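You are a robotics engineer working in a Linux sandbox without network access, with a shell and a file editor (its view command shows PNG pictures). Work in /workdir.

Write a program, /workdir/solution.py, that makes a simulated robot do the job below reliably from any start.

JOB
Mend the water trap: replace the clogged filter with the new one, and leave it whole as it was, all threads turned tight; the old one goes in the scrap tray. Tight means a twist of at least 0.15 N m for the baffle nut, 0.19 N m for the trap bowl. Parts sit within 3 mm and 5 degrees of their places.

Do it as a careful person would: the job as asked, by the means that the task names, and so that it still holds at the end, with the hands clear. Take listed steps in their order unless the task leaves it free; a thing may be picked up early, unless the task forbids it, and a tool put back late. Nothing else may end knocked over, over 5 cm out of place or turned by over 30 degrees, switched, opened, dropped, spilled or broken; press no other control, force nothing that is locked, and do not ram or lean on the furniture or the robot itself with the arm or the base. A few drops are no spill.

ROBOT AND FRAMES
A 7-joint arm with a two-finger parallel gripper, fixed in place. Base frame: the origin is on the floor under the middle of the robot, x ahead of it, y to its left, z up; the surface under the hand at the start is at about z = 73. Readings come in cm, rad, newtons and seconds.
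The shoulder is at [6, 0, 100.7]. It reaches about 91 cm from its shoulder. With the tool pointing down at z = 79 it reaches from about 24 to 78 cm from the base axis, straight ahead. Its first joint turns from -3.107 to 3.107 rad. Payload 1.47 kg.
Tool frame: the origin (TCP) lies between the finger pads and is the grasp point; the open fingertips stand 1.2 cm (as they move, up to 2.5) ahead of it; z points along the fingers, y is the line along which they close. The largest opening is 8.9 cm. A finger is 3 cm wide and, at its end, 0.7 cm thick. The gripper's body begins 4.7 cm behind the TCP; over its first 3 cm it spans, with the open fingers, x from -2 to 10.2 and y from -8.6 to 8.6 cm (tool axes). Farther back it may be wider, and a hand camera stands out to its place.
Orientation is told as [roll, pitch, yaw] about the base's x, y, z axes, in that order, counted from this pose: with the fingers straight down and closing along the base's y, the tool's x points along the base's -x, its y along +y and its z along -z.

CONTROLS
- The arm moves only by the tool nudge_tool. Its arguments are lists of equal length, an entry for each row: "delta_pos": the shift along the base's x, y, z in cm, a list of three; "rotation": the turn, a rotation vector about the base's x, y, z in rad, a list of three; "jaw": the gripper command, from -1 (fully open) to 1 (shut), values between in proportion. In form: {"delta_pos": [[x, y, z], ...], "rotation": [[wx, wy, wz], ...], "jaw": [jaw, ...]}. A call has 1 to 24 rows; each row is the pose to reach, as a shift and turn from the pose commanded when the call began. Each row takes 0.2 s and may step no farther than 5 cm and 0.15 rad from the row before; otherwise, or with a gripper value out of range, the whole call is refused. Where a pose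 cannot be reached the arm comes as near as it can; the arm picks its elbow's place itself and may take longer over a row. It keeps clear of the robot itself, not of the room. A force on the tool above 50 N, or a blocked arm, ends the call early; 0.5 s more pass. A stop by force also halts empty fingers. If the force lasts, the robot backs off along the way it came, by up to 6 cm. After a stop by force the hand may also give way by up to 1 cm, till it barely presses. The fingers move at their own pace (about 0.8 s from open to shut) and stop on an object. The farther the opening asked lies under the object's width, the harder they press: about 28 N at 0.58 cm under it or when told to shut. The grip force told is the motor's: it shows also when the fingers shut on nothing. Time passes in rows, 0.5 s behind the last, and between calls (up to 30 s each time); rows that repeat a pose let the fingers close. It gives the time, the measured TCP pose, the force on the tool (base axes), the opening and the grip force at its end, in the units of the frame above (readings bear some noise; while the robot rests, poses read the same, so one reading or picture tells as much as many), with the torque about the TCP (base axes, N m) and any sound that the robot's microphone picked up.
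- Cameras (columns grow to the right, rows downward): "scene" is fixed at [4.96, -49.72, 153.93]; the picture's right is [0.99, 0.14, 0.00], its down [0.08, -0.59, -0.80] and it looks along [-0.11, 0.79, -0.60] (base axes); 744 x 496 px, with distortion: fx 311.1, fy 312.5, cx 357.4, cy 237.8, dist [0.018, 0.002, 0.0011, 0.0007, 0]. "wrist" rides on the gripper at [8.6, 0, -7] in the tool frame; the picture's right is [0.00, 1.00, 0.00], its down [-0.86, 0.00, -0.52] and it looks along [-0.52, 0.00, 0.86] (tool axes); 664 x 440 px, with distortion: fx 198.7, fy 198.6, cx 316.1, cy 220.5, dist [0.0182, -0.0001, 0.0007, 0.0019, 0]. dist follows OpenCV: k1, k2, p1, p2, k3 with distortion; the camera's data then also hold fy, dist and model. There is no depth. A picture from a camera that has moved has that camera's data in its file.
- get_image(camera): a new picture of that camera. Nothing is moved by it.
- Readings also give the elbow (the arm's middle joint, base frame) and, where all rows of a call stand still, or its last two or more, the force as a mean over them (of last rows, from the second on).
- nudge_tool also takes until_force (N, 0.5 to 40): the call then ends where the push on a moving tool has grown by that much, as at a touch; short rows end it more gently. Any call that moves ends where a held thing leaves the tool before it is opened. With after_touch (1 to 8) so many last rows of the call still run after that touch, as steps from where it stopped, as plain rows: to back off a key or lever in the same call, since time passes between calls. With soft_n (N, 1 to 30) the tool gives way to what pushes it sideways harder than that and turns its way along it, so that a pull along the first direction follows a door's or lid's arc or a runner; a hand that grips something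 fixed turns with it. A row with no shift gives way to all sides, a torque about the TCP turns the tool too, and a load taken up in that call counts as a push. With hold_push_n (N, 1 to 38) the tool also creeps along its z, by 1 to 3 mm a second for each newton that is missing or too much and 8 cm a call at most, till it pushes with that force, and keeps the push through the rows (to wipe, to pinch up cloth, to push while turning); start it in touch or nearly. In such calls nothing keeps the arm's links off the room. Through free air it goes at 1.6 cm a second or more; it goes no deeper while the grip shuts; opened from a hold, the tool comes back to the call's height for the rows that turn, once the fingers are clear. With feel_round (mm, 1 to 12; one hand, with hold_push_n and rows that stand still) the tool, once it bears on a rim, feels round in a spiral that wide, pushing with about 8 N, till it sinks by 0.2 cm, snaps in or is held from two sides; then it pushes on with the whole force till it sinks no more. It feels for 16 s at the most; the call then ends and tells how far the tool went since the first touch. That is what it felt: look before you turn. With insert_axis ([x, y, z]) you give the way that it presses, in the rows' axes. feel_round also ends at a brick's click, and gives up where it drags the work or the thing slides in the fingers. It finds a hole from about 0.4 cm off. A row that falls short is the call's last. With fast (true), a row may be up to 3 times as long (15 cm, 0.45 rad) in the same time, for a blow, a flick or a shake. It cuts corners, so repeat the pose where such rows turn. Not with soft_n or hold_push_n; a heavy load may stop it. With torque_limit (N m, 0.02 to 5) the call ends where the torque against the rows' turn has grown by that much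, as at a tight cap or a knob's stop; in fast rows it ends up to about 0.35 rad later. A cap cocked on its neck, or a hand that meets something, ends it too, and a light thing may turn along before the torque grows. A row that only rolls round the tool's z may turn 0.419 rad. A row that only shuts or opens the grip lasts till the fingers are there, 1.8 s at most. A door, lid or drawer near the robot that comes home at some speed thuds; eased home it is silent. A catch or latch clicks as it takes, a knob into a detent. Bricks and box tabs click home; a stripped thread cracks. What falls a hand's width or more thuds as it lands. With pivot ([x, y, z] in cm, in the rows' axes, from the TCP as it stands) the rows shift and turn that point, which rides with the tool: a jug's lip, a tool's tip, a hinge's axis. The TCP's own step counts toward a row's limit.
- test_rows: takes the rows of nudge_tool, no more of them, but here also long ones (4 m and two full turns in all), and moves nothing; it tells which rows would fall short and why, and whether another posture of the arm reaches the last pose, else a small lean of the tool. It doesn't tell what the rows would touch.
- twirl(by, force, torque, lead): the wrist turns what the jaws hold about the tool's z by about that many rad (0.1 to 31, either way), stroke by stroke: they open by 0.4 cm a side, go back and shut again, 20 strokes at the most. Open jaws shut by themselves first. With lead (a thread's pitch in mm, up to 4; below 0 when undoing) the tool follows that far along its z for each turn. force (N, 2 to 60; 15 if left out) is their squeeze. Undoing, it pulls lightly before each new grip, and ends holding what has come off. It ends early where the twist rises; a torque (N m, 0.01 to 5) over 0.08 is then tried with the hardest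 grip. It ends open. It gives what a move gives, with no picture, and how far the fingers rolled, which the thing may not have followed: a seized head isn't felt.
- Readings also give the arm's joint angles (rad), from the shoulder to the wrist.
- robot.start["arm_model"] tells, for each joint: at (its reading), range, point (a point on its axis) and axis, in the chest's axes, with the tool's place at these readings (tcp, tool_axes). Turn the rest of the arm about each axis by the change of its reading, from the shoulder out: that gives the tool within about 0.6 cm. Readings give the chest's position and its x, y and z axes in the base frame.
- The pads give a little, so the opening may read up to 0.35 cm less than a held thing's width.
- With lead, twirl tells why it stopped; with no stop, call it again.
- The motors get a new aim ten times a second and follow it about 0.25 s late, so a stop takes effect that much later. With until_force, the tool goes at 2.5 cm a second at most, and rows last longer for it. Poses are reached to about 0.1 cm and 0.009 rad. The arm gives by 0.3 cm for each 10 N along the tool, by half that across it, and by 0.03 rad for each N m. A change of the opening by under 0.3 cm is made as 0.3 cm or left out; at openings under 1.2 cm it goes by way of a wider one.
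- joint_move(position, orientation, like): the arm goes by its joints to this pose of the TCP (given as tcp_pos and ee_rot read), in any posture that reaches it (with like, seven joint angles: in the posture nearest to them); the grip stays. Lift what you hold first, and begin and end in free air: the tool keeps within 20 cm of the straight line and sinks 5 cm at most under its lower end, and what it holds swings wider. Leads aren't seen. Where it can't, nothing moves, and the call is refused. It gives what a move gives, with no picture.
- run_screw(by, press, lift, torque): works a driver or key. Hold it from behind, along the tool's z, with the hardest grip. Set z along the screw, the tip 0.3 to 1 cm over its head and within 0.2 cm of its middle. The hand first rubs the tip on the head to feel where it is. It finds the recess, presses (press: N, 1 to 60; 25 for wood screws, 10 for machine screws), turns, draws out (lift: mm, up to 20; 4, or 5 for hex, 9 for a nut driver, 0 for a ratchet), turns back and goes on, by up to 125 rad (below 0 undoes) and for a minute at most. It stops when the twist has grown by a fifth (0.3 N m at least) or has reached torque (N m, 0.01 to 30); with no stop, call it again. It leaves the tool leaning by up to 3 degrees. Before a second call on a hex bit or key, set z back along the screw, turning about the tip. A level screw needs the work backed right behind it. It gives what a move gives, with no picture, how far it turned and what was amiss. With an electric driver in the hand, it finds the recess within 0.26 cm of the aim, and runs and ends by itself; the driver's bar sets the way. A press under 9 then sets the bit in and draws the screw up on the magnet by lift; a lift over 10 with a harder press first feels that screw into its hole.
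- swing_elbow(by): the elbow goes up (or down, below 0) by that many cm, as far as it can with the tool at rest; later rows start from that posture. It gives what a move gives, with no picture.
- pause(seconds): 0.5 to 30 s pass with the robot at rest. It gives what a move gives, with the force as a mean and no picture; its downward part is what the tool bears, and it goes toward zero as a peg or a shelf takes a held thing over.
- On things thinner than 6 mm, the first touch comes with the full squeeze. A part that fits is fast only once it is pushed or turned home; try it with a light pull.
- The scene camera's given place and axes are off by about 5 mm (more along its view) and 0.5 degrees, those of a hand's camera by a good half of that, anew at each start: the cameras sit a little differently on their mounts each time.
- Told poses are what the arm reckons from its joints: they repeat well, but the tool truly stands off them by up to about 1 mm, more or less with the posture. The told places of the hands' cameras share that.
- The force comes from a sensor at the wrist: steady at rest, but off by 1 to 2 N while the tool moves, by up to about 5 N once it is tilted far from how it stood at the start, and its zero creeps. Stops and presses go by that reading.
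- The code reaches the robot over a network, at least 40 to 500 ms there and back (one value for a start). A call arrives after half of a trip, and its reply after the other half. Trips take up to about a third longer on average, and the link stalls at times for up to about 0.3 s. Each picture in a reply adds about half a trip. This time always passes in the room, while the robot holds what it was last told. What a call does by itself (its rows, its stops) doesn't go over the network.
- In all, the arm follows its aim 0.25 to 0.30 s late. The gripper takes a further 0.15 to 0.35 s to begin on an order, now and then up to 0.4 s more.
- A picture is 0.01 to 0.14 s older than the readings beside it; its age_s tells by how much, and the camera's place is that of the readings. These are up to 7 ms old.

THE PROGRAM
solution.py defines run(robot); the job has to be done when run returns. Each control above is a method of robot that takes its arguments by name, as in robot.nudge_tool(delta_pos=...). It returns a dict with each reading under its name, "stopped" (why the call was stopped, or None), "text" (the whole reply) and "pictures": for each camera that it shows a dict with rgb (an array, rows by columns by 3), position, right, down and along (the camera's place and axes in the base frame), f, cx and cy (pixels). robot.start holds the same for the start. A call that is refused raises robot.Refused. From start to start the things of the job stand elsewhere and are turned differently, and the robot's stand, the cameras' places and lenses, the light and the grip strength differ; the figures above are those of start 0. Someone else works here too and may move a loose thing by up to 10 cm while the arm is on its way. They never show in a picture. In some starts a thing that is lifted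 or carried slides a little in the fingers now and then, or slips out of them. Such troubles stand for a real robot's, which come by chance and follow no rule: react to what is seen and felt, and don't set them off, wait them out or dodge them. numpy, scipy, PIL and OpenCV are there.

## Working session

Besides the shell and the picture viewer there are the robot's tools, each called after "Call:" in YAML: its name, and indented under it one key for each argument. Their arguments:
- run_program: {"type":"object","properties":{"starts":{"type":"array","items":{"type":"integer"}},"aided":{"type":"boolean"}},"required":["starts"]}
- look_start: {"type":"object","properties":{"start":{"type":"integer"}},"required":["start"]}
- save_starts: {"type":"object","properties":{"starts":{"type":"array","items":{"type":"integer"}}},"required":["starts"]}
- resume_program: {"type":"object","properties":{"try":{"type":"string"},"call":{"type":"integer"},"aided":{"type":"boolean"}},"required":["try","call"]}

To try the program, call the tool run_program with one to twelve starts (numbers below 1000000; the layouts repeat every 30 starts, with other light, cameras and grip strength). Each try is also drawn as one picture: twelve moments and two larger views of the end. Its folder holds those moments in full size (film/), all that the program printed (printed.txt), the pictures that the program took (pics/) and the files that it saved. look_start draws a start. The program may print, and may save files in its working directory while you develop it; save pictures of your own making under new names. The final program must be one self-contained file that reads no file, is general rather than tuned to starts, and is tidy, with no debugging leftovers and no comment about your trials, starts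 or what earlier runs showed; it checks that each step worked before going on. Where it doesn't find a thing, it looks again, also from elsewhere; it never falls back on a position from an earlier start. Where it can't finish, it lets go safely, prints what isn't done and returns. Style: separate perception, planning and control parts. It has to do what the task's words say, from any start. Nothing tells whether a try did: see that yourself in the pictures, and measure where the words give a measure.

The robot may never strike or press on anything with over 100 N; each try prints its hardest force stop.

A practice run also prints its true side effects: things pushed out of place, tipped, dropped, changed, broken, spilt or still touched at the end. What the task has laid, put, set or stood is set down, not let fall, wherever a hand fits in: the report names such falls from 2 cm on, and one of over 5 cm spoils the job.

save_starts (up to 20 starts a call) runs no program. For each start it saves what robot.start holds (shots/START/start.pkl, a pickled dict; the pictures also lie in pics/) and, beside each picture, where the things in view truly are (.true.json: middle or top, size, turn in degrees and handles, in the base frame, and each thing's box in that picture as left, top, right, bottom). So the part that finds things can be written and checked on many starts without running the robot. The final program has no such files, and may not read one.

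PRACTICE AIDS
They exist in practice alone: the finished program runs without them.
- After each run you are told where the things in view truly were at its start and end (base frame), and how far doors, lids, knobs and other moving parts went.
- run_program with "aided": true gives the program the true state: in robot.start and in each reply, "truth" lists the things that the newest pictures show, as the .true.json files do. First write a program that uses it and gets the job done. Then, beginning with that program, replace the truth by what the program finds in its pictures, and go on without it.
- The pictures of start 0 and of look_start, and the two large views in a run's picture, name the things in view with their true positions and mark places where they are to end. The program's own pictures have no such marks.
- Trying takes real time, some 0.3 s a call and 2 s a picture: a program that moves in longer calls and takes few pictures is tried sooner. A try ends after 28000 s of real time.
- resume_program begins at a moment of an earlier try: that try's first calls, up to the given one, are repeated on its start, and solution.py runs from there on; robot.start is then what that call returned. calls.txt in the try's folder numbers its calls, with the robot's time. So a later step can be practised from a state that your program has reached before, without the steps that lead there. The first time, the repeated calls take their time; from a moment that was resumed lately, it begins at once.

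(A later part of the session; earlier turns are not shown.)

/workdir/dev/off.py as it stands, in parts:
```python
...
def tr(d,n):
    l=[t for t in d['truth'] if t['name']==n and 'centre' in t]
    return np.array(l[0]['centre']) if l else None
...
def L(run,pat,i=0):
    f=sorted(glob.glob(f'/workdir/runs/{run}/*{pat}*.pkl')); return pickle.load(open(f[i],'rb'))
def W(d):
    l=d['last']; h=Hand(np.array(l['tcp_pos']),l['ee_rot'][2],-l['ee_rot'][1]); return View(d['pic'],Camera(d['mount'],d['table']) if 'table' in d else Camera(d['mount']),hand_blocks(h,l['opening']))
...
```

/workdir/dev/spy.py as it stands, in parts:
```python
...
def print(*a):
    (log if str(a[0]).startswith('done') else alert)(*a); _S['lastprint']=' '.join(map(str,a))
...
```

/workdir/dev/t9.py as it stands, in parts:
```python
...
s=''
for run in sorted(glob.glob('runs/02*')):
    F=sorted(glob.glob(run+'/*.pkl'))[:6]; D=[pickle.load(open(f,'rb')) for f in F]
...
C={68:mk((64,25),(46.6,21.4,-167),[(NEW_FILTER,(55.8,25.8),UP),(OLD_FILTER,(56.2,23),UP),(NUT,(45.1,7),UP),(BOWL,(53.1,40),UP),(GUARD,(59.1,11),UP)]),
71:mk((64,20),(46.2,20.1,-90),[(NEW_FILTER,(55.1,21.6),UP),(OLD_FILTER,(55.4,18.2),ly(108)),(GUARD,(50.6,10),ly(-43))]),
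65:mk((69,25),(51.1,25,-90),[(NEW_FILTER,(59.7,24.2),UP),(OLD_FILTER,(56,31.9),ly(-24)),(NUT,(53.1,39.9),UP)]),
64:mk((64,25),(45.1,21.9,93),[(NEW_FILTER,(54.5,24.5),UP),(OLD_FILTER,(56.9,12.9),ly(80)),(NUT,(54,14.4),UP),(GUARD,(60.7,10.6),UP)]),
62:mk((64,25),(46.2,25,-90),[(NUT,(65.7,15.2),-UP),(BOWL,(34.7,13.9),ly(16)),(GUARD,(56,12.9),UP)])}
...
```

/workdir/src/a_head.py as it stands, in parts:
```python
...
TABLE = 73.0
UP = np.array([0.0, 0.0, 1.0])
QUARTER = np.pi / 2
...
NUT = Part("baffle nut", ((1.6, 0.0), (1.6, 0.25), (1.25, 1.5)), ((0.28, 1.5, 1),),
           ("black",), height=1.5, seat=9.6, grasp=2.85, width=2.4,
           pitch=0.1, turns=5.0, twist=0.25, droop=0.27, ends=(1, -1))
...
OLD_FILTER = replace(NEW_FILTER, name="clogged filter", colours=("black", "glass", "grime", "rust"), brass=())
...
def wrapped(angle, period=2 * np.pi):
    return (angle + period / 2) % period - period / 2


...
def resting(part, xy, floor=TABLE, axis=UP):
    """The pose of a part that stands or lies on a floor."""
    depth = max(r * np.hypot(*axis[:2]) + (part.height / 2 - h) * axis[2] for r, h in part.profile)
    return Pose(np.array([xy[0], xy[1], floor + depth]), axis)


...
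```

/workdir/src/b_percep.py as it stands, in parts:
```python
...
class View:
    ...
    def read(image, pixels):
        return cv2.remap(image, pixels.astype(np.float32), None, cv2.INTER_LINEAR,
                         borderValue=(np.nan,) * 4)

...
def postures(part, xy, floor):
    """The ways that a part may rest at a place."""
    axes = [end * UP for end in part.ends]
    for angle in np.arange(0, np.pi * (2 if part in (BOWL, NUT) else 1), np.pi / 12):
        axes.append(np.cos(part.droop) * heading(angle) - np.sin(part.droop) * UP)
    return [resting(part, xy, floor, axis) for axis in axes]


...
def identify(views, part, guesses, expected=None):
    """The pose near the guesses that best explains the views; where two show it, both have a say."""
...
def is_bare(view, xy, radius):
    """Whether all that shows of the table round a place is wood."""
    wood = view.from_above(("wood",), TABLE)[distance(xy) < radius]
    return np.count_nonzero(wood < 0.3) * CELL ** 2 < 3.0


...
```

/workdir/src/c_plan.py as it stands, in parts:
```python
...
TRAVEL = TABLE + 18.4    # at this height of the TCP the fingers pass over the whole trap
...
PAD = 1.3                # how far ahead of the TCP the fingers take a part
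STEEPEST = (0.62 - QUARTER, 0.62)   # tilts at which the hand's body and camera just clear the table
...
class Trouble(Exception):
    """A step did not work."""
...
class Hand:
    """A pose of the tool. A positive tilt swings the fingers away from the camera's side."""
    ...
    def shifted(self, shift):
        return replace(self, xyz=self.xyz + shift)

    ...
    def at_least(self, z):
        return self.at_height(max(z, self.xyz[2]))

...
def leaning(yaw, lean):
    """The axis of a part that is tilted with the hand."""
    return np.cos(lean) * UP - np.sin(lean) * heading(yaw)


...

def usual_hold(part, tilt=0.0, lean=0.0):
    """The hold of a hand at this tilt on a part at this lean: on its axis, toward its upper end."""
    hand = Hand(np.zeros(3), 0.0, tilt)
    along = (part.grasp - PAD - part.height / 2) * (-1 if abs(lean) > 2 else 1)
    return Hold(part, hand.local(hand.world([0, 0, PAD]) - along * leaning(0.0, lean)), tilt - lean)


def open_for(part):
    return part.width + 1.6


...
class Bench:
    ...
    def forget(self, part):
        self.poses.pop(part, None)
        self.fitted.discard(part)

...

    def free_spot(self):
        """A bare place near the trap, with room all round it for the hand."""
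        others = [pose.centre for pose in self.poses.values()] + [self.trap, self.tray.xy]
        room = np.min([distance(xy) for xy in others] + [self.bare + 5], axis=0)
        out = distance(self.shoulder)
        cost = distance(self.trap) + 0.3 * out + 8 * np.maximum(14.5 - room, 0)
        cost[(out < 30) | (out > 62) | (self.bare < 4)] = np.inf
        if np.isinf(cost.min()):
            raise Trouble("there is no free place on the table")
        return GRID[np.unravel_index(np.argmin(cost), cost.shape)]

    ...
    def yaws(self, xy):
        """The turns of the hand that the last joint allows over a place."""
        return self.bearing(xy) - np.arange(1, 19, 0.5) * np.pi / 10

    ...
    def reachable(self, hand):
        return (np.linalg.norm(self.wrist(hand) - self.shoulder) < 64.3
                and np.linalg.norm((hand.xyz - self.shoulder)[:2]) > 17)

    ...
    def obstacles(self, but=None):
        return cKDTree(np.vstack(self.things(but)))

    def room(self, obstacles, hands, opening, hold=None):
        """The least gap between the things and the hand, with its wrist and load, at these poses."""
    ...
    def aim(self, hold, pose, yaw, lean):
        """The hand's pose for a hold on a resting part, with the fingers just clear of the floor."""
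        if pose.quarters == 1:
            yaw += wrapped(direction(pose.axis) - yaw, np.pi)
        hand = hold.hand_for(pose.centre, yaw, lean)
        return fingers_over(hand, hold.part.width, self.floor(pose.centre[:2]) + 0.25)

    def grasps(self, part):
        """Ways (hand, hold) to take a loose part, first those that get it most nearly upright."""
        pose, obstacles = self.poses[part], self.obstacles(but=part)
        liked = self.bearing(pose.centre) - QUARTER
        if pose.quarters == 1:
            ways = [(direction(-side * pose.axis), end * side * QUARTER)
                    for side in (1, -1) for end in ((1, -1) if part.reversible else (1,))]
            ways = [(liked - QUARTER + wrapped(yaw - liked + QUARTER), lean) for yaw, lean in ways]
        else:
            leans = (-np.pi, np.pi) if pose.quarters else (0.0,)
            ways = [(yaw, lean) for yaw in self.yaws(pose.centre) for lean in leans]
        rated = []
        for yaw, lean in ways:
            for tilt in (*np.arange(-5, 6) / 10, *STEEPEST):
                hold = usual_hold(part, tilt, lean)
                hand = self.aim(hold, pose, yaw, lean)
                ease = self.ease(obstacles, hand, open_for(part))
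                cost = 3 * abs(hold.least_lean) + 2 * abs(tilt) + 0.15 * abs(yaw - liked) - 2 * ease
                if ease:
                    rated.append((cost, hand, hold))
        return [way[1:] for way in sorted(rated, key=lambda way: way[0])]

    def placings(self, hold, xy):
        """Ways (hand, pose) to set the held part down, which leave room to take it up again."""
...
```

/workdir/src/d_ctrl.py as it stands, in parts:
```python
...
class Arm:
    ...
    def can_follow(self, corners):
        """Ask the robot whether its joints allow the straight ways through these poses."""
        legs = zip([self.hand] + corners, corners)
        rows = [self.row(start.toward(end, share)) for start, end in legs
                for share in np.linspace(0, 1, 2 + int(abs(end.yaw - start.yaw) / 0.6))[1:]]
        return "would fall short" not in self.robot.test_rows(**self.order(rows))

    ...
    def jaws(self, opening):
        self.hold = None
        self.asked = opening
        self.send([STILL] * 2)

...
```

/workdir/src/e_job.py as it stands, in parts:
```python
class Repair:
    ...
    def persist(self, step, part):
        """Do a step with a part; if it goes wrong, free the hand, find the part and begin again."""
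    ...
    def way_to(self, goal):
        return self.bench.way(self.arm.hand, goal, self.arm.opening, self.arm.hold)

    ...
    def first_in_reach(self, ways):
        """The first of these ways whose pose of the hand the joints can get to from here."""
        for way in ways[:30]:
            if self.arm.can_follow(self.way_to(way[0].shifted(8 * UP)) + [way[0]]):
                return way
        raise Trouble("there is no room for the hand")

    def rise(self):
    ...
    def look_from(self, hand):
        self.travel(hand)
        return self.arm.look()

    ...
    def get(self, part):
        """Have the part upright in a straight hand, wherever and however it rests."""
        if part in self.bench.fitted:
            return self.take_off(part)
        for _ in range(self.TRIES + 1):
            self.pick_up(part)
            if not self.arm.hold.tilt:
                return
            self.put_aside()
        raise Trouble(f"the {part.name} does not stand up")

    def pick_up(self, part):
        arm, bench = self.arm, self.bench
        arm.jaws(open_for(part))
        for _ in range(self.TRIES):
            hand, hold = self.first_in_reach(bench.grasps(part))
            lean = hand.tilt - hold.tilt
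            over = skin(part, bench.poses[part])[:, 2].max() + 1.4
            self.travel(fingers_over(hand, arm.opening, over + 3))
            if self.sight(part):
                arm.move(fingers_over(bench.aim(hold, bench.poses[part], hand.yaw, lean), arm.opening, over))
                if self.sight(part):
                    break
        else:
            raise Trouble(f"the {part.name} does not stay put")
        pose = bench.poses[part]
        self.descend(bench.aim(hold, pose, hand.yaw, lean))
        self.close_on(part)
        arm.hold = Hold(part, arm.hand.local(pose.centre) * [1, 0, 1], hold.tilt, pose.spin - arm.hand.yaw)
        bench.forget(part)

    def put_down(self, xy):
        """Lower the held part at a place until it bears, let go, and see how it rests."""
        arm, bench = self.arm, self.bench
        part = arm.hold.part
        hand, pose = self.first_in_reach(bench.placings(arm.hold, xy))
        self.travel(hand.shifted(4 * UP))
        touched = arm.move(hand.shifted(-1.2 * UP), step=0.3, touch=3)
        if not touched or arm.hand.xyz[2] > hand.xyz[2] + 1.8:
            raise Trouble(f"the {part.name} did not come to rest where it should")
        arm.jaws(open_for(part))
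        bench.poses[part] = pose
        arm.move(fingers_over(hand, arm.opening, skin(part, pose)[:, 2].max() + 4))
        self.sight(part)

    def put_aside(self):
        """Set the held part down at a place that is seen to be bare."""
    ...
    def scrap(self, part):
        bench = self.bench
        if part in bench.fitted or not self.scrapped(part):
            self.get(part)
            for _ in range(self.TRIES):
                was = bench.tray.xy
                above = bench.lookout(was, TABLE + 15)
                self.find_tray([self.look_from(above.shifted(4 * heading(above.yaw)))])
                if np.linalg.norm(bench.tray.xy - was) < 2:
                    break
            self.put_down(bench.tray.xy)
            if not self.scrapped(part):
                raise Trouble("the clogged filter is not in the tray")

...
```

```bash
cd /workdir; cat > dev/t10.py <<'EOF'
__name__='x'; exec(open('/workdir/dev/t9.py').read().replace("sorted(glob.glob('runs/02*'))","[]"))
b=C[62]; G=b.grasps(NUT); b.forget(NUT)
for hold in (G[0][1],usual_hold(NUT,STEEPEST[0],np.pi)):
  xy=b.free_spot(); part,lean,ob=NUT,hold.least_lean,b.obstacles(); print('hold',hold.tilt,lean,xy)
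  again=usual_hold(part,STEEPEST[lean>0],lean)
  for yaw in b.yaws(xy)[::3]:
    pose=resting(part,xy,TABLE,leaning(yaw,lean)); H=[b.aim(e,pose,yaw,lean) for e in(hold,again)]
    print('%.2f'%yaw,[(round(h.tilt,2),h.xyz.round(1).tolist(),bool(b.reachable(h)),bool(b.reachable(h.at_least(TRAVEL-2))),round(float(b.room(ob,[h],4.0)),2)) for h in H])
EOF
python3 dev/t10.py
```

```text
cradle turn 
hold -2.521592653589793 1.5707963267948966 [55.  36.5]
0.33 [(-0.95, [56.8, 37.1, 75.9], False, False, 2.56), (0.62, [53.5, 36.0, 76.1], True, True, 0.71)]
-0.15 [(-0.95, [56.8, 36.2, 75.9], False, False, 1.05), (0.62, [53.5, 36.7, 76.1], True, True, 2.04)]
-0.62 [(-0.95, [56.5, 35.4, 75.9], False, False, -1.69), (0.62, [53.7, 37.4, 76.1], True, True, 2.04)]
-1.09 [(-0.95, [55.9, 34.9, 75.9], True, True, -2.69), (0.62, [54.3, 37.9, 76.1], True, True, 2.04)]
-1.56 [(-0.95, [55.0, 34.6, 75.9], True, True, 0.89), (0.62, [55.0, 38.1, 76.1], False, False, 2.04)]
-2.03 [(-0.95, [54.2, 34.8, 75.9], True, True, 1.36), (0.62, [55.7, 37.9, 76.1], False, False, 2.04)]
-2.50 [(-0.95, [53.5, 35.4, 75.9], True, True, 1.18), (0.62, [56.2, 37.4, 76.1], False, False, 2.04)]
-2.97 [(-0.95, [53.2, 36.2, 75.9], True, True, 1.7), (0.62, [56.5, 36.8, 76.1], False, False, 2.04)]
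-3.44 [(-0.95, [53.2, 37.1, 75.9], True, True, 3.03), (0.62, [56.5, 36.0, 76.1], False, False, 1.9)]
-3.92 [(-0.95, [53.7, 37.8, 75.9], True, True, 3.03), (0.62, [56.1, 35.4, 76.1], True, True, -1.31)]
-4.39 [(-0.95, [54.4, 38.3, 75.9], False, False, 3.03), (0.62, [55.5, 35.0, 76.1], True, True, -0.67)]
-4.86 [(-0.95, [55.3, 38.3, 75.9], False, False, 3.03), (0.62, [54.8, 35.0, 76.1], True, True, 1.21)]
hold -4.09238898038469 3.141592653589793 [55.  36.5]
0.33 [(-0.95, [56.0, 36.8, 75.9], False, False, 2.45), (0.62, [54.3, 36.3, 76.1], True, True, 0.83)]
-0.15 [(-0.95, [56.0, 36.3, 75.9], False, False, 1.28), (0.62, [54.3, 36.6, 76.1], True, True, 2.04)]
-0.62 [(-0.95, [55.9, 35.9, 75.9], False, True, -1.23), (0.62, [54.4, 36.9, 76.1], True, True, 2.04)]
-1.09 [(-0.95, [55.5, 35.6, 75.9], True, True, -2.01), (0.62, [54.6, 37.2, 76.1], True, True, 2.04)]
-1.56 [(-0.95, [55.0, 35.4, 75.9], True, True, 1.46), (0.62, [55.0, 37.3, 76.1], True, False, 2.04)]
-2.03 [(-0.95, [54.5, 35.6, 75.9], True, True, 1.23), (0.62, [55.3, 37.2, 76.1], False, False, 2.04)]
-2.50 [(-0.95, [54.2, 35.9, 75.9], True, True, 1.39), (0.62, [55.6, 37.0, 76.1], False, False, 2.04)]
-2.97 [(-0.95, [54.0, 36.3, 75.9], True, True, 2.1), (0.62, [55.7, 36.6, 76.1], False, False, 2.04)]
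-3.44 [(-0.95, [54.0, 36.8, 75.9], True, True, 2.86), (0.62, [55.7, 36.3, 76.1], True, False, 1.58)]
-3.92 [(-0.95, [54.2, 37.2, 75.9], True, True, 3.03), (0.62, [55.5, 36.0, 76.1], True, True, -1.69)]
-4.39 [(-0.95, [54.7, 37.5, 75.9], False, True, 3.03), (0.62, [55.2, 35.8, 76.1], True, True, -0.42)]
-4.86 [(-0.95, [55.2, 37.5, 75.9], False, False, 3.03), (0.62, [54.9, 35.8, 76.1], True, True, 1.3)]
```

```bash
cd /workdir; python3 - <<'EOF'
p='src/c_plan.py'; s=open(p).read()
s=s.replace('''def usual_hold(part, tilt=0.0, lean=0.0):
    """The hold of a hand at this tilt on a part at this lean: on its axis, toward its upper end."""
    hand = Hand(np.zeros(3), 0.0, tilt)
    along = (part.grasp - PAD - part.height / 2) * (-1 if abs(lean) > 2 else 1)
''','''def usual_hold(part, tilt=0.0, lean=0.0, slide=0.0):
    """The hold of a hand at this tilt on a part at this lean: on its axis, toward its upper end."""
    hand = Hand(np.zeros(3), 0.0, tilt)
    along = (part.grasp - PAD - part.height / 2 + slide) * (-1 if abs(lean) > 2 else 1)
''')
s=s.replace('''    def free_spot(self):
        """A bare place near the trap, with room all round it for the hand."""''','''    def neighbours(self, part):
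        """The other loose parts that may be in the way of a hand that takes this one, nearest first."""
        gaps = {other: np.linalg.norm(pose.centre - self.poses[part].centre) for other, pose in self.poses.items()
                if other is not part and other not in self.fitted}
        return sorted((other for other in gaps if gaps[other] < 13), key=gaps.get)

    def free_spot(self, reach):
        """A bare place near the trap and within this reach, with room all round it for the hand."""''')
s=s.replace("(out > 62) |","(out > reach) |")
s=s.replace('''            ways = [(liked - QUARTER + wrapped(yaw - liked + QUARTER), lean) for yaw, lean in ways]
        else:
            leans = (-np.pi, np.pi) if pose.quarters else (0.0,)
            ways = [(yaw, lean) for yaw in self.yaws(pose.centre) for lean in leans]
        rated = []
        for yaw, lean in ways:
            for tilt in (*np.arange(-5, 6) / 10, *STEEPEST):
                hold = usual_hold(part, tilt, lean)
                hand = self.aim(hold, pose, yaw, lean)
                ease = self.ease(obstacles, hand, open_for(part))
                cost = 3 * abs(hold.least_lean) + 2 * abs(tilt) + 0.15 * abs(yaw - liked) - 2 * ease
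''','''            ways = [(liked - QUARTER + wrapped(yaw - liked + QUARTER), lean, slide) for yaw, lean in ways
                    for slide in ((0.0,) if part is NUT else (0.0, 0.9))]
        else:
            leans = (-np.pi, np.pi) if pose.quarters else (0.0,)
            ways = [(yaw, lean, 0.0) for yaw in self.yaws(pose.centre) for lean in leans]
        rated = []
        for yaw, lean, slide in ways:
            for tilt in (*np.arange(-5, 6) / 10, *STEEPEST):
                hold = usual_hold(part, tilt, lean, slide)
                hand = self.aim(hold, pose, yaw, lean)
                ease = self.ease(obstacles, hand, open_for(part))
                cost = 3 * abs(hold.least_lean) + 2 * (abs(tilt) + slide - ease) + 0.15 * abs(yaw - liked)
''')
open(p,'w').write(s)
p='src/e_job.py'; s=open(p).read()
s=s.replace('''        """The first of these ways whose pose of the hand the joints can get to from here."""
        for way in ways[:30]:
            if self.arm.can_follow(self.way_to(way[0].shifted(8 * UP)) + [way[0]]):
                return way
        raise Trouble("there is no room for the hand")
''','''        """The first of these ways whose pose of the hand the joints can get to from here, or None."""
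        return next((way for way in ways[:30]
                     if self.arm.can_follow(self.way_to(way[0].shifted(8 * UP)) + [way[0]])), None)
''')
s=s.replace('''    def pick_up(self, part):
        arm, bench = self.arm, self.bench
        arm.jaws(open_for(part))
        for _ in range(self.TRIES):
            hand, hold = self.first_in_reach(bench.grasps(part))
''','''    def way_to_take(self, part):
        """A way (hand, hold) to take a loose part. Loose parts that leave no room are moved away."""
        bench = self.bench
        for other in [None] + bench.neighbours(part):
            if other and bench.grasps(other):
                self.persist(self.move_away, other)
            self.arm.jaws(open_for(part))
            way = self.first_in_reach(bench.grasps(part))
            if way:
                return way
        raise Trouble(f"there is no room to take the {part.name}")

    def move_away(self, part):
        self.pick_up(part)
        self.put_aside()

    def pick_up(self, part):
        arm, bench = self.arm, self.bench
        for _ in range(self.TRIES):
            hand, hold = self.way_to_take(part)
''')
s=s.replace('''            self.pick_up(part)
            if not self.arm.hold.tilt:
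                return
            self.put_aside()
''','''            self.pick_up(part)
            if not self.arm.hold.tilt:
                return
            self.put_aside()
''')
s=s.replace('''    def put_down(self, xy):
        """Lower the held part at a place until it bears, let go, and see how it rests."""
        arm, bench = self.arm, self.bench
        part = arm.hold.part
        hand, pose = self.first_in_reach(bench.placings(arm.hold, xy))
''','''    def put_down(self, hand, pose):
        """Lower the held part to a pose until it bears, let go, and see how it rests."""
        arm, bench = self.arm, self.bench
        part = arm.hold.part
''')
s=s.replace('''        for _ in range(self.TRIES):
            xy = bench.free_spot()
            hand, _ = self.first_in_reach(bench.placings(arm.hold, xy))
            if is_bare(self.look_from(hand.shifted(10 * UP)), xy, arm.hold.part.radius + 1.5):
                return self.put_down(xy)
''','''        for _ in range(self.TRIES):
            xy = bench.free_spot(50 if arm.hold.tilt else 62)
            way = self.first_in_reach(bench.placings(arm.hold, xy))
            if way and is_bare(self.look_from(way[0].shifted(10 * UP)), xy, arm.hold.part.radius + 1.5):
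                return self.put_down(*way)
''')
s=s.replace('''            self.put_down(bench.tray.xy)
''','''            way = self.first_in_reach(bench.placings(self.arm.hold, bench.tray.xy))
            if not way:
                raise Trouble("there is no room for the hand at the scrap tray")
            self.put_down(*way)
''')
open(p,'w').write(s)
EOF
sed -i 's/b.free_spot()/b.free_spot(50)/; s/for run in sorted(glob.glob(.runs\/02\*.))/for run in []/' dev/t9.py; python3 dev/t9.py
cat > dev/t11.py <<'EOF'
exec(open('/workdir/dev/off.py').read())
for i in (1,2,3,4,5):
    d=L('021_start64','recover.clog',i); c=tr(d,'clogged filter'); v=W(d)
    if c is not None: p=identify([v],OLD_FILTER,postures(OLD_FILTER,c[:2],73)); print(i,p.score,p.centre-c,p.axis)
EOF
python3 dev/t11.py; grep -h "= sight\|= find " runs/021*/log.txt | awk '{print}' | grep -v "\[0. 0. 1.\]" | cut -c12-140 | head -60
```

```text
cradle turn 
68 {'new filter': 107, 'clogged filter': 86, 'baffle nut': 447, 'trap bowl': 410, 'bowl guard': 447}
71 {'new filter': 163, 'clogged filter': 81, 'bowl guard': 52}
65 {'new filter': 417, 'clogged filter': 4, 'baffle nut': 410}
64 {'new filter': 408, 'clogged filter': 2, 'baffle nut': 107, 'bowl guard': 441}
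62 {'baffle nut': 560, 'trap bowl': 52, 'bowl guard': 450}
Hand(xyz=array([65.77, 14.45, 76.13]), yaw=np.float64(-4.620159268349794), tilt=0.6200000000000001) -2.521592653589793 1.5707963267948966
[45.   3.5] 17
1 0.5811997944696531 [-0.22  0.24  0.1 ] [0.2  0.98 0.  ]
2 0.5085036054393419 [-0.1  -0.04  0.1 ] [0.18 0.98 0.  ]
3 0.6194689131202832 [0.15 0.04 0.1 ] [0.43 0.9  0.  ]
4 0.5421488215258418 [-0.09  0.33  0.1 ] [0.18 0.98 0.  ]
5 0.6434561434633219 [0.1 0.  0.1] [0.46 0.89 0.  ]
 sight_on_trap Pose(centre=array([68.96, 25.03, 81.03]), axis=array([0., 0., 1.]), score=0.817357572157653, spin=np.float64(-0.50
 sight_on_trap Pose(centre=array([68.96, 25.03, 82.83]), axis=array([0., 0., 1.]), score=0.6392128016789683, spin=0.0)
 sight_on_trap Pose(centre=array([68.96, 25.03, 83.31]), axis=array([0., 0., 1.]), score=1.1056834849323918, spin=0.0)
 sight_on_trap Pose(centre=array([68.96, 25.03, 83.66]), axis=array([0., 0., 1.]), score=0.07731847645051289, spin=0.0)
 sight_on_trap Pose(centre=array([68.96, 25.03, 80.92]), axis=array([0., 0., 1.]), score=0.8591027066621005, spin=0.0)
 sight_on_trap Pose(centre=array([68.96, 25.03, 80.85]), axis=array([0., 0., 1.]), score=1.0038426144356056, spin=0.0)
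 sight_on_trap Pose(centre=array([68.96, 25.03, 83.34]), axis=array([0., 0., 1.]), score=1.2987531211911985, spin=0.0)
 sight_on_trap Pose(centre=array([68.96, 25.03, 82.28]), axis=array([0., 0., 1.]), score=0.011808780322924496, spin=0.0)
 sight_on_trap Pose(centre=array([68.96, 25.03, 82.28]), axis=array([0., 0., 1.]), score=0.011417541385128778, spin=0.0)
 sight_on_trap Pose(centre=array([68.96, 25.03, 82.28]), axis=array([0., 0., 1.]), score=0.012176632744222269, spin=0.0)
 sight_on_trap Pose(centre=array([68.96, 25.03, 82.4 ]), axis=array([0., 0., 1.]), score=0.01140516591986512, spin=0.0)
 sight_on_trap Pose(centre=array([64.03, 25.04, 81.09]), axis=array([0., 0., 1.]), score=0.8050980938189053, spin=np.float64(-0.5
 sight_on_trap Pose(centre=array([64.03, 25.04, 82.89]), axis=array([0., 0., 1.]), score=0.6003148090038433, spin=0.0)
 sight_on_trap Pose(centre=array([64.03, 25.04, 82.4 ]), axis=array([0., 0., 1.]), score=0.010634854331330493, spin=0.0)
 find None [34.72 13.91 75.4 ] [0.95 0.3  0.  ] 0.96 err [0.02 0.01 0.  ]
 sight_on_trap Pose(centre=array([64.03, 25.04, 83.34]), axis=array([0., 0., 1.]), score=1.1592943680529655, spin=0.0)
 sight_on_trap Pose(centre=array([64.03, 25.04, 83.55]), axis=array([0., 0., 1.]), score=0.06236193738127285, spin=0.0)
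 find None [65.68 15.17 73.75] [-0. -0. -1.] 1.05 err [-0.02 -0.03  0.05]
 sight_on_trap Pose(centre=array([64.03, 25.04, 80.88]), axis=array([0., 0., 1.]), score=0.7809130267030353, spin=0.0)
 sight_on_trap Pose(centre=array([64.03, 25.04, 80.95]), axis=array([0., 0., 1.]), score=0.91748273527034, spin=0.0)
 sight True [65.67 15.1  73.75] [-0. -0. -1.] 0.58 err [-0.03 -0.1   0.05]
 sight True [65.69 15.12 73.75] [-0. -0. -1.] 0.54 err [-0.01 -0.08  0.05]
 sight_on_trap Pose(centre=array([63.94, 25.2 , 81.12]), axis=array([0., 0., 1.]), score=0.8381976362617688, spin=np.float64(-0.5
 sight_on_trap Pose(centre=array([63.94, 25.2 , 82.97]), axis=array([0., 0., 1.]), score=0.5658916930442883, spin=0.0)
 sight_on_trap Pose(centre=array([63.94, 25.2 , 83.37]), axis=array([0., 0., 1.]), score=1.0598236988597785, spin=0.0)
 sight_on_trap Pose(centre=array([63.94, 25.2 , 83.67]), axis=array([0., 0., 1.]), score=0.06542272279557475, spin=0.0)
 sight_on_trap Pose(centre=array([63.94, 25.2 , 80.93]), axis=array([0., 0., 1.]), score=0.7629514719795344, spin=0.0)
 sight_on_trap Pose(centre=array([63.94, 25.2 , 80.75]), axis=array([0., 0., 1.]), score=0.0859667450127959, spin=0.0)
 sight_on_trap Pose(centre=array([63.94, 25.2 , 80.59]), axis=array([0., 0., 1.]), score=0.08443973697665019, spin=0.0)
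 sight_on_trap Pose(centre=array([63.94, 25.2 , 80.75]), axis=array([0., 0., 1.]), score=0.07920622766886296, spin=0.0)
 sight_on_trap Pose(centre=array([63.94, 25.2 , 80.67]), axis=array([0., 0., 1.]), score=0.08429902326606806, spin=0.0)
 find None [56.78 13.07 74.3 ] [0.16 0.99 0.  ] 0.52 err [-0.12  0.17  0.1 ]
 sight True [56.66 13.06 74.3 ] [0.3  0.95 0.  ] 0.49 err [-0.24  0.16  0.1 ]
 sight_on_trap Pose(centre=array([69.1 , 25.16, 81.1 ]), axis=array([0., 0., 1.]), score=0.8177879511517686, spin=np.float64(-0.4
 sight_on_trap Pose(centre=array([69.1 , 25.16, 82.93]), axis=array([0., 0., 1.]), score=0.4589607180322074, spin=0.0)
 sight_on_trap Pose(centre=array([69.1 , 25.16, 83.28]), axis=array([0., 0., 1.]), score=0.40572182898958964, spin=0.0)
 sight_on_trap Pose(centre=array([69.1 , 25.16, 83.28]), axis=array([0., 0., 1.]), score=0.41409410911645667, spin=0.0)
 sight_on_trap Pose(centre=array([69.1 , 25.16, 83.37]), axis=array([0., 0., 1.]), score=1.0078635351631593, spin=0.0)
 sight_on_trap Pose(centre=array([69.1 , 25.16, 80.89]), axis=array([0., 0., 1.]), score=0.6985274471879735, spin=0.0)
 sight_on_trap Pose(centre=array([69.1 , 25.16, 81.41]), axis=array([0., 0., 1.]), score=0.06742101404046671, spin=0.0)
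 find None [56.02 32.01 74.3 ] [-0.91  0.41  0.  ] 0.52 err [0.02 0.11 0.1 ]
 sight True [56.   31.99 74.3 ] [-0.92  0.39  0.  ] 0.61 err [0.   0.09 0.1 ]
 sight_on_trap Pose(centre=array([69.1 , 25.16, 81.77]), axis=array([0., 0., 1.]), score=0.06307525626455907, spin=0.0)
 find None [56.06 32.03 74.3 ] [-0.92  0.39  0.  ] 0.54 err [0.06 0.13 0.1 ]
 sight True [56.02 32.03 74.3 ] [-0.92  0.39  0.  ] 0.62 err [0.02 0.13 0.1 ]
 sight_on_trap Pose(centre=array([69.1 , 25.16, 81.25]), axis=array([0., 0., 1.]), score=0.06194704860449567, spin=0.0)
 find None [56.02 32.02 74.3 ] [-0.92  0.39  0.  ] 0.52 err [0.02 0.12 0.1 ]
 sight True [56.  32.  74.3] [-0.92  0.39  0.  ] 0.62 err [0.  0.1 0.1]
 sight_on_trap Pose(centre=array([69.1 , 25.16, 81.38]), axis=array([0., 0., 1.]), score=0.06471006448530296, spin=0.0)
 find None [56.01 32.05 74.3 ] [-0.91  0.41  0.  ] 0.55 err [0.01 0.15 0.1 ]
 sight True [55.98 31.98 74.3 ] [-0.93  0.37  0.  ] 0.61 err [-0.02  0.08  0.1 ]
 sight_on_trap Pose(centre=array([63.98, 24.97, 80.99]), axis=array([0., 0., 1.]), score=0.804628985223999, spin=np.float64(-0.50
 sight_on_trap Pose(centre=array([63.98, 24.97, 82.88]), axis=array([0., 0., 1.]), score=0.5845586067848997, spin=0.0)
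 sight_on_trap Pose(centre=array([63.98, 24.97, 83.42]), axis=array([0., 0., 1.]), score=1.0927070537085757, spin=0.0)
 sight_on_trap Pose(centre=array([63.98, 24.97, 80.93]), axis=array([0., 0., 1.]), score=0.7612631178550241, spin=0.0)
 sight_on_trap Pose(centre=array([63.98, 24.97, 81.13]), axis=array([0., 0., 1.]), score=0.07507885259503334, spin=0.0)
 sight_on_trap Pose(centre=array([63.98, 24.97, 81.25]), axis=array([0., 0., 1.]), score=0.07858498478297211, spin=0.0)
 sight_on_trap Pose(centre=array([63.98, 24.97, 81.82]), axis=array([0., 0., 1.]), score=0.06820519811840954, spin=0.0)
 sight_on_trap Pose(centre=array([63.98, 24.97, 81.25]), axis=array([0., 0., 1.]), score=0.07468730483966877, spin=0.0)
 sight_on_trap Pose(centre=array([64.01, 30.01, 81.01]), axis=array([0., 0., 1.]), score=0.8201168920495208, spin=np.float64(-0.5
```

```bash
cd /workdir; ls; wc -l src/*.py; cat src/a_head.py
```

```text
dev
pics
runs
sheets.py
shots
solution.py
src
src_v1
start0
tab.py
  140 src/a_head.py
  356 src/b_percep.py
  325 src/c_plan.py
  125 src/d_ctrl.py
  488 src/e_job.py
 1434 total
"""Mend the water trap: take it apart, swap the filter, and put it together again.

Lengths are in cm, angles in rad, forces in N and twists in N m, all in the base frame.
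The file has four parts: what is known of the things, perception, planning and control.
"""
from copy import copy
from dataclasses import dataclass, field, replace
from functools import cached_property, partial

import cv2
import numpy as np
from scipy.ndimage import distance_transform_edt
from scipy.optimize import least_squares
from scipy.spatial import cKDTree
from scipy.spatial.transform import Rotation

# ======================================================================================
# The things of the job
# ======================================================================================

TABLE = 73.0
UP = np.array([0.0, 0.0, 1.0])
QUARTER = np.pi / 2


@dataclass(frozen=True)
class Part:
    """A round part. Heights count from its foot, along its axis."""
    name: str
    profile: tuple   # (radius, height) of the circles that span its body
    rings: tuple     # (radius, height, side) of further edges; side 0 shows from both ends
    colours: tuple
    height: float
    seat: float      # height of its foot over the table when it is fitted
    grasp: float     # height of the TCP over its foot when it is held
    width: float     # what the jaws close on
    pitch: float = 0.0
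    turns: float = 0.0
    twist: float = 0.0   # the twist to turn it to, with a margin over what counts as tight
    droop: float = 0.0   # how far its top points down when it lies on its side
    ends: tuple = (1,)   # (1, -1) if it can stand on its top and looks different then
    reversible: bool = False
    brass: tuple = ()    # (radius, height) of circles on which it is brass-coloured

    @property
    def radius(self):
        return max(r for r, _ in self.profile)


GUARD = Part("bowl guard", ((2.8, 0.0), (2.8, 7.2)),
             ((2.8, 7.2, 1), (2.5, 7.2, 1), (2.8, 0.0, -1), (2.5, 0.0, -1)),
             ("blue",), height=7.2, seat=4.4, grasp=6.0, width=5.6)
BOWL = Part("trap bowl", ((2.4, 0.0), (2.4, 6.8), (2.1, 7.6), (1.4, 8.2)),
            ((2.2, 0.5, 0), (0.5, 8.25, 1), (0.5, 9.1, 1), (0.3, 9.6, 1)),
            ("glass", "grime", "black"), height=9.6, seat=5.0, grasp=5.6, width=4.8,
            pitch=0.2, turns=3.0, twist=0.28, brass=((0.25, 8.7), (0.25, 9.0)))
NUT = Part("baffle nut", ((1.6, 0.0), (1.6, 0.25), (1.25, 1.5)), ((0.28, 1.5, 1),),
           ("black",), height=1.5, seat=9.6, grasp=2.85, width=2.4,
           pitch=0.1, turns=5.0, twist=0.25, droop=0.27, ends=(1, -1))
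NEW_FILTER = Part("new filter", ((1.3, 0.0), (1.3, 3.4)),
                  ((1.3, 3.4, 1), (0.6, 3.4, 1), (1.3, 0.0, -1), (0.6, 0.0, -1)),
                  ("white", "brass"), height=3.4, seat=6.2, grasp=3.9, width=2.6,
                  reversible=True, brass=((1.25, 0.9), (1.25, 1.7), (1.25, 2.5)))
OLD_FILTER = replace(NEW_FILTER, name="clogged filter", colours=("black", "glass", "grime", "rust"), brass=())

SLOTS = 6   # in the guard's wall
# The bare trap as blocks (depth, width, height): cradle, rails, ports, body, collar and stem.
TRAP_BLOCKS = ((10.2, 9.6, 1.0), (8.4, 7.2, 2.0), (1.4, 10.4, 3.4), (5.8, 5.8, 4.4), (4.0, 4.0, 6.0),
               (1.0, 1.0, 8.0), (1.0, 1.0, 10.1))
TRAY_SIZE = (10.0, 8.0, 2.2)
TRAY_FLOOR = 0.4
LEAFLET_SIZE = (42.0, 13.5, 26.5)   # width, how far its top leans back, height


@dataclass
class Pose:
    """Where a round part is: its middle and the way from its foot to its top."""
    centre: np.ndarray
    axis: np.ndarray = field(default_factory=UP.copy)
    score: float = 0.0
    spin: float = 0.0   # of the guard: the way that one of its slots faces

    @property
    def quarters(self):
        """0 if it is upright, 1 if it lies on its side and 2 if it stands on its top."""
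        return round(np.arccos(np.clip(self.axis[2], -1, 1)) / QUARTER)


def unit(vector):
    return vector / np.linalg.norm(vector, axis=-1, keepdims=True)


def heading(angle):
    return np.array([np.cos(angle), np.sin(angle), 0.0])


def direction(vector):
    return np.arctan2(vector[1], vector[0])


def wrapped(angle, period=2 * np.pi):
    return (angle + period / 2) % period - period / 2


def circles(part, pose, spec, count):
    """Points on the part's circles (radius, height, ...), as an array [circle, point, xyz]."""
    first = unit(np.cross(pose.axis, [1.0, 0.0, 0.0] if abs(pose.axis[2]) > 0.7 else UP))
    angles = np.linspace(0, 2 * np.pi, count, endpoint=False)[:, None]
    round_ = np.cos(angles) * first + np.sin(angles) * np.cross(pose.axis, first)
    return np.array([pose.centre + (h - part.height / 2) * pose.axis + r * round_
                     for r, h, *_ in spec]).reshape(-1, count, 3)


def resting(part, xy, floor=TABLE, axis=UP):
    """The pose of a part that stands or lies on a floor."""
    depth = max(r * np.hypot(*axis[:2]) + (part.height / 2 - h) * axis[2] for r, h in part.profile)
    return Pose(np.array([xy[0], xy[1], floor + depth]), axis)


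@dataclass
class Board:
    """Where a thing with straight edges stands: a point on the table and its turn."""
    xy: np.ndarray
    yaw: float
    score: float = 0.0

    def world(self, local):
        return Rotation.from_euler("z", self.yaw).apply(local) + [*self.xy, TABLE]

    def local(self, xy):
        return (xy - self.xy) @ Rotation.from_euler("z", self.yaw).as_matrix()[:2, :2]

    def covers(self, size, xy, margin=0.0):
        return np.all(np.abs(self.local(xy)) < np.divide(size[:2], 2) + margin, axis=-1)

    def rim(self, size):
        """Points round the top of a block of this size."""
        ring = np.array([heading(angle) for angle in np.arange(0, 2 * np.pi, 0.06)])
        return self.world((ring / np.abs(ring).max(1, keepdims=True) / 2 + UP) * size)
```

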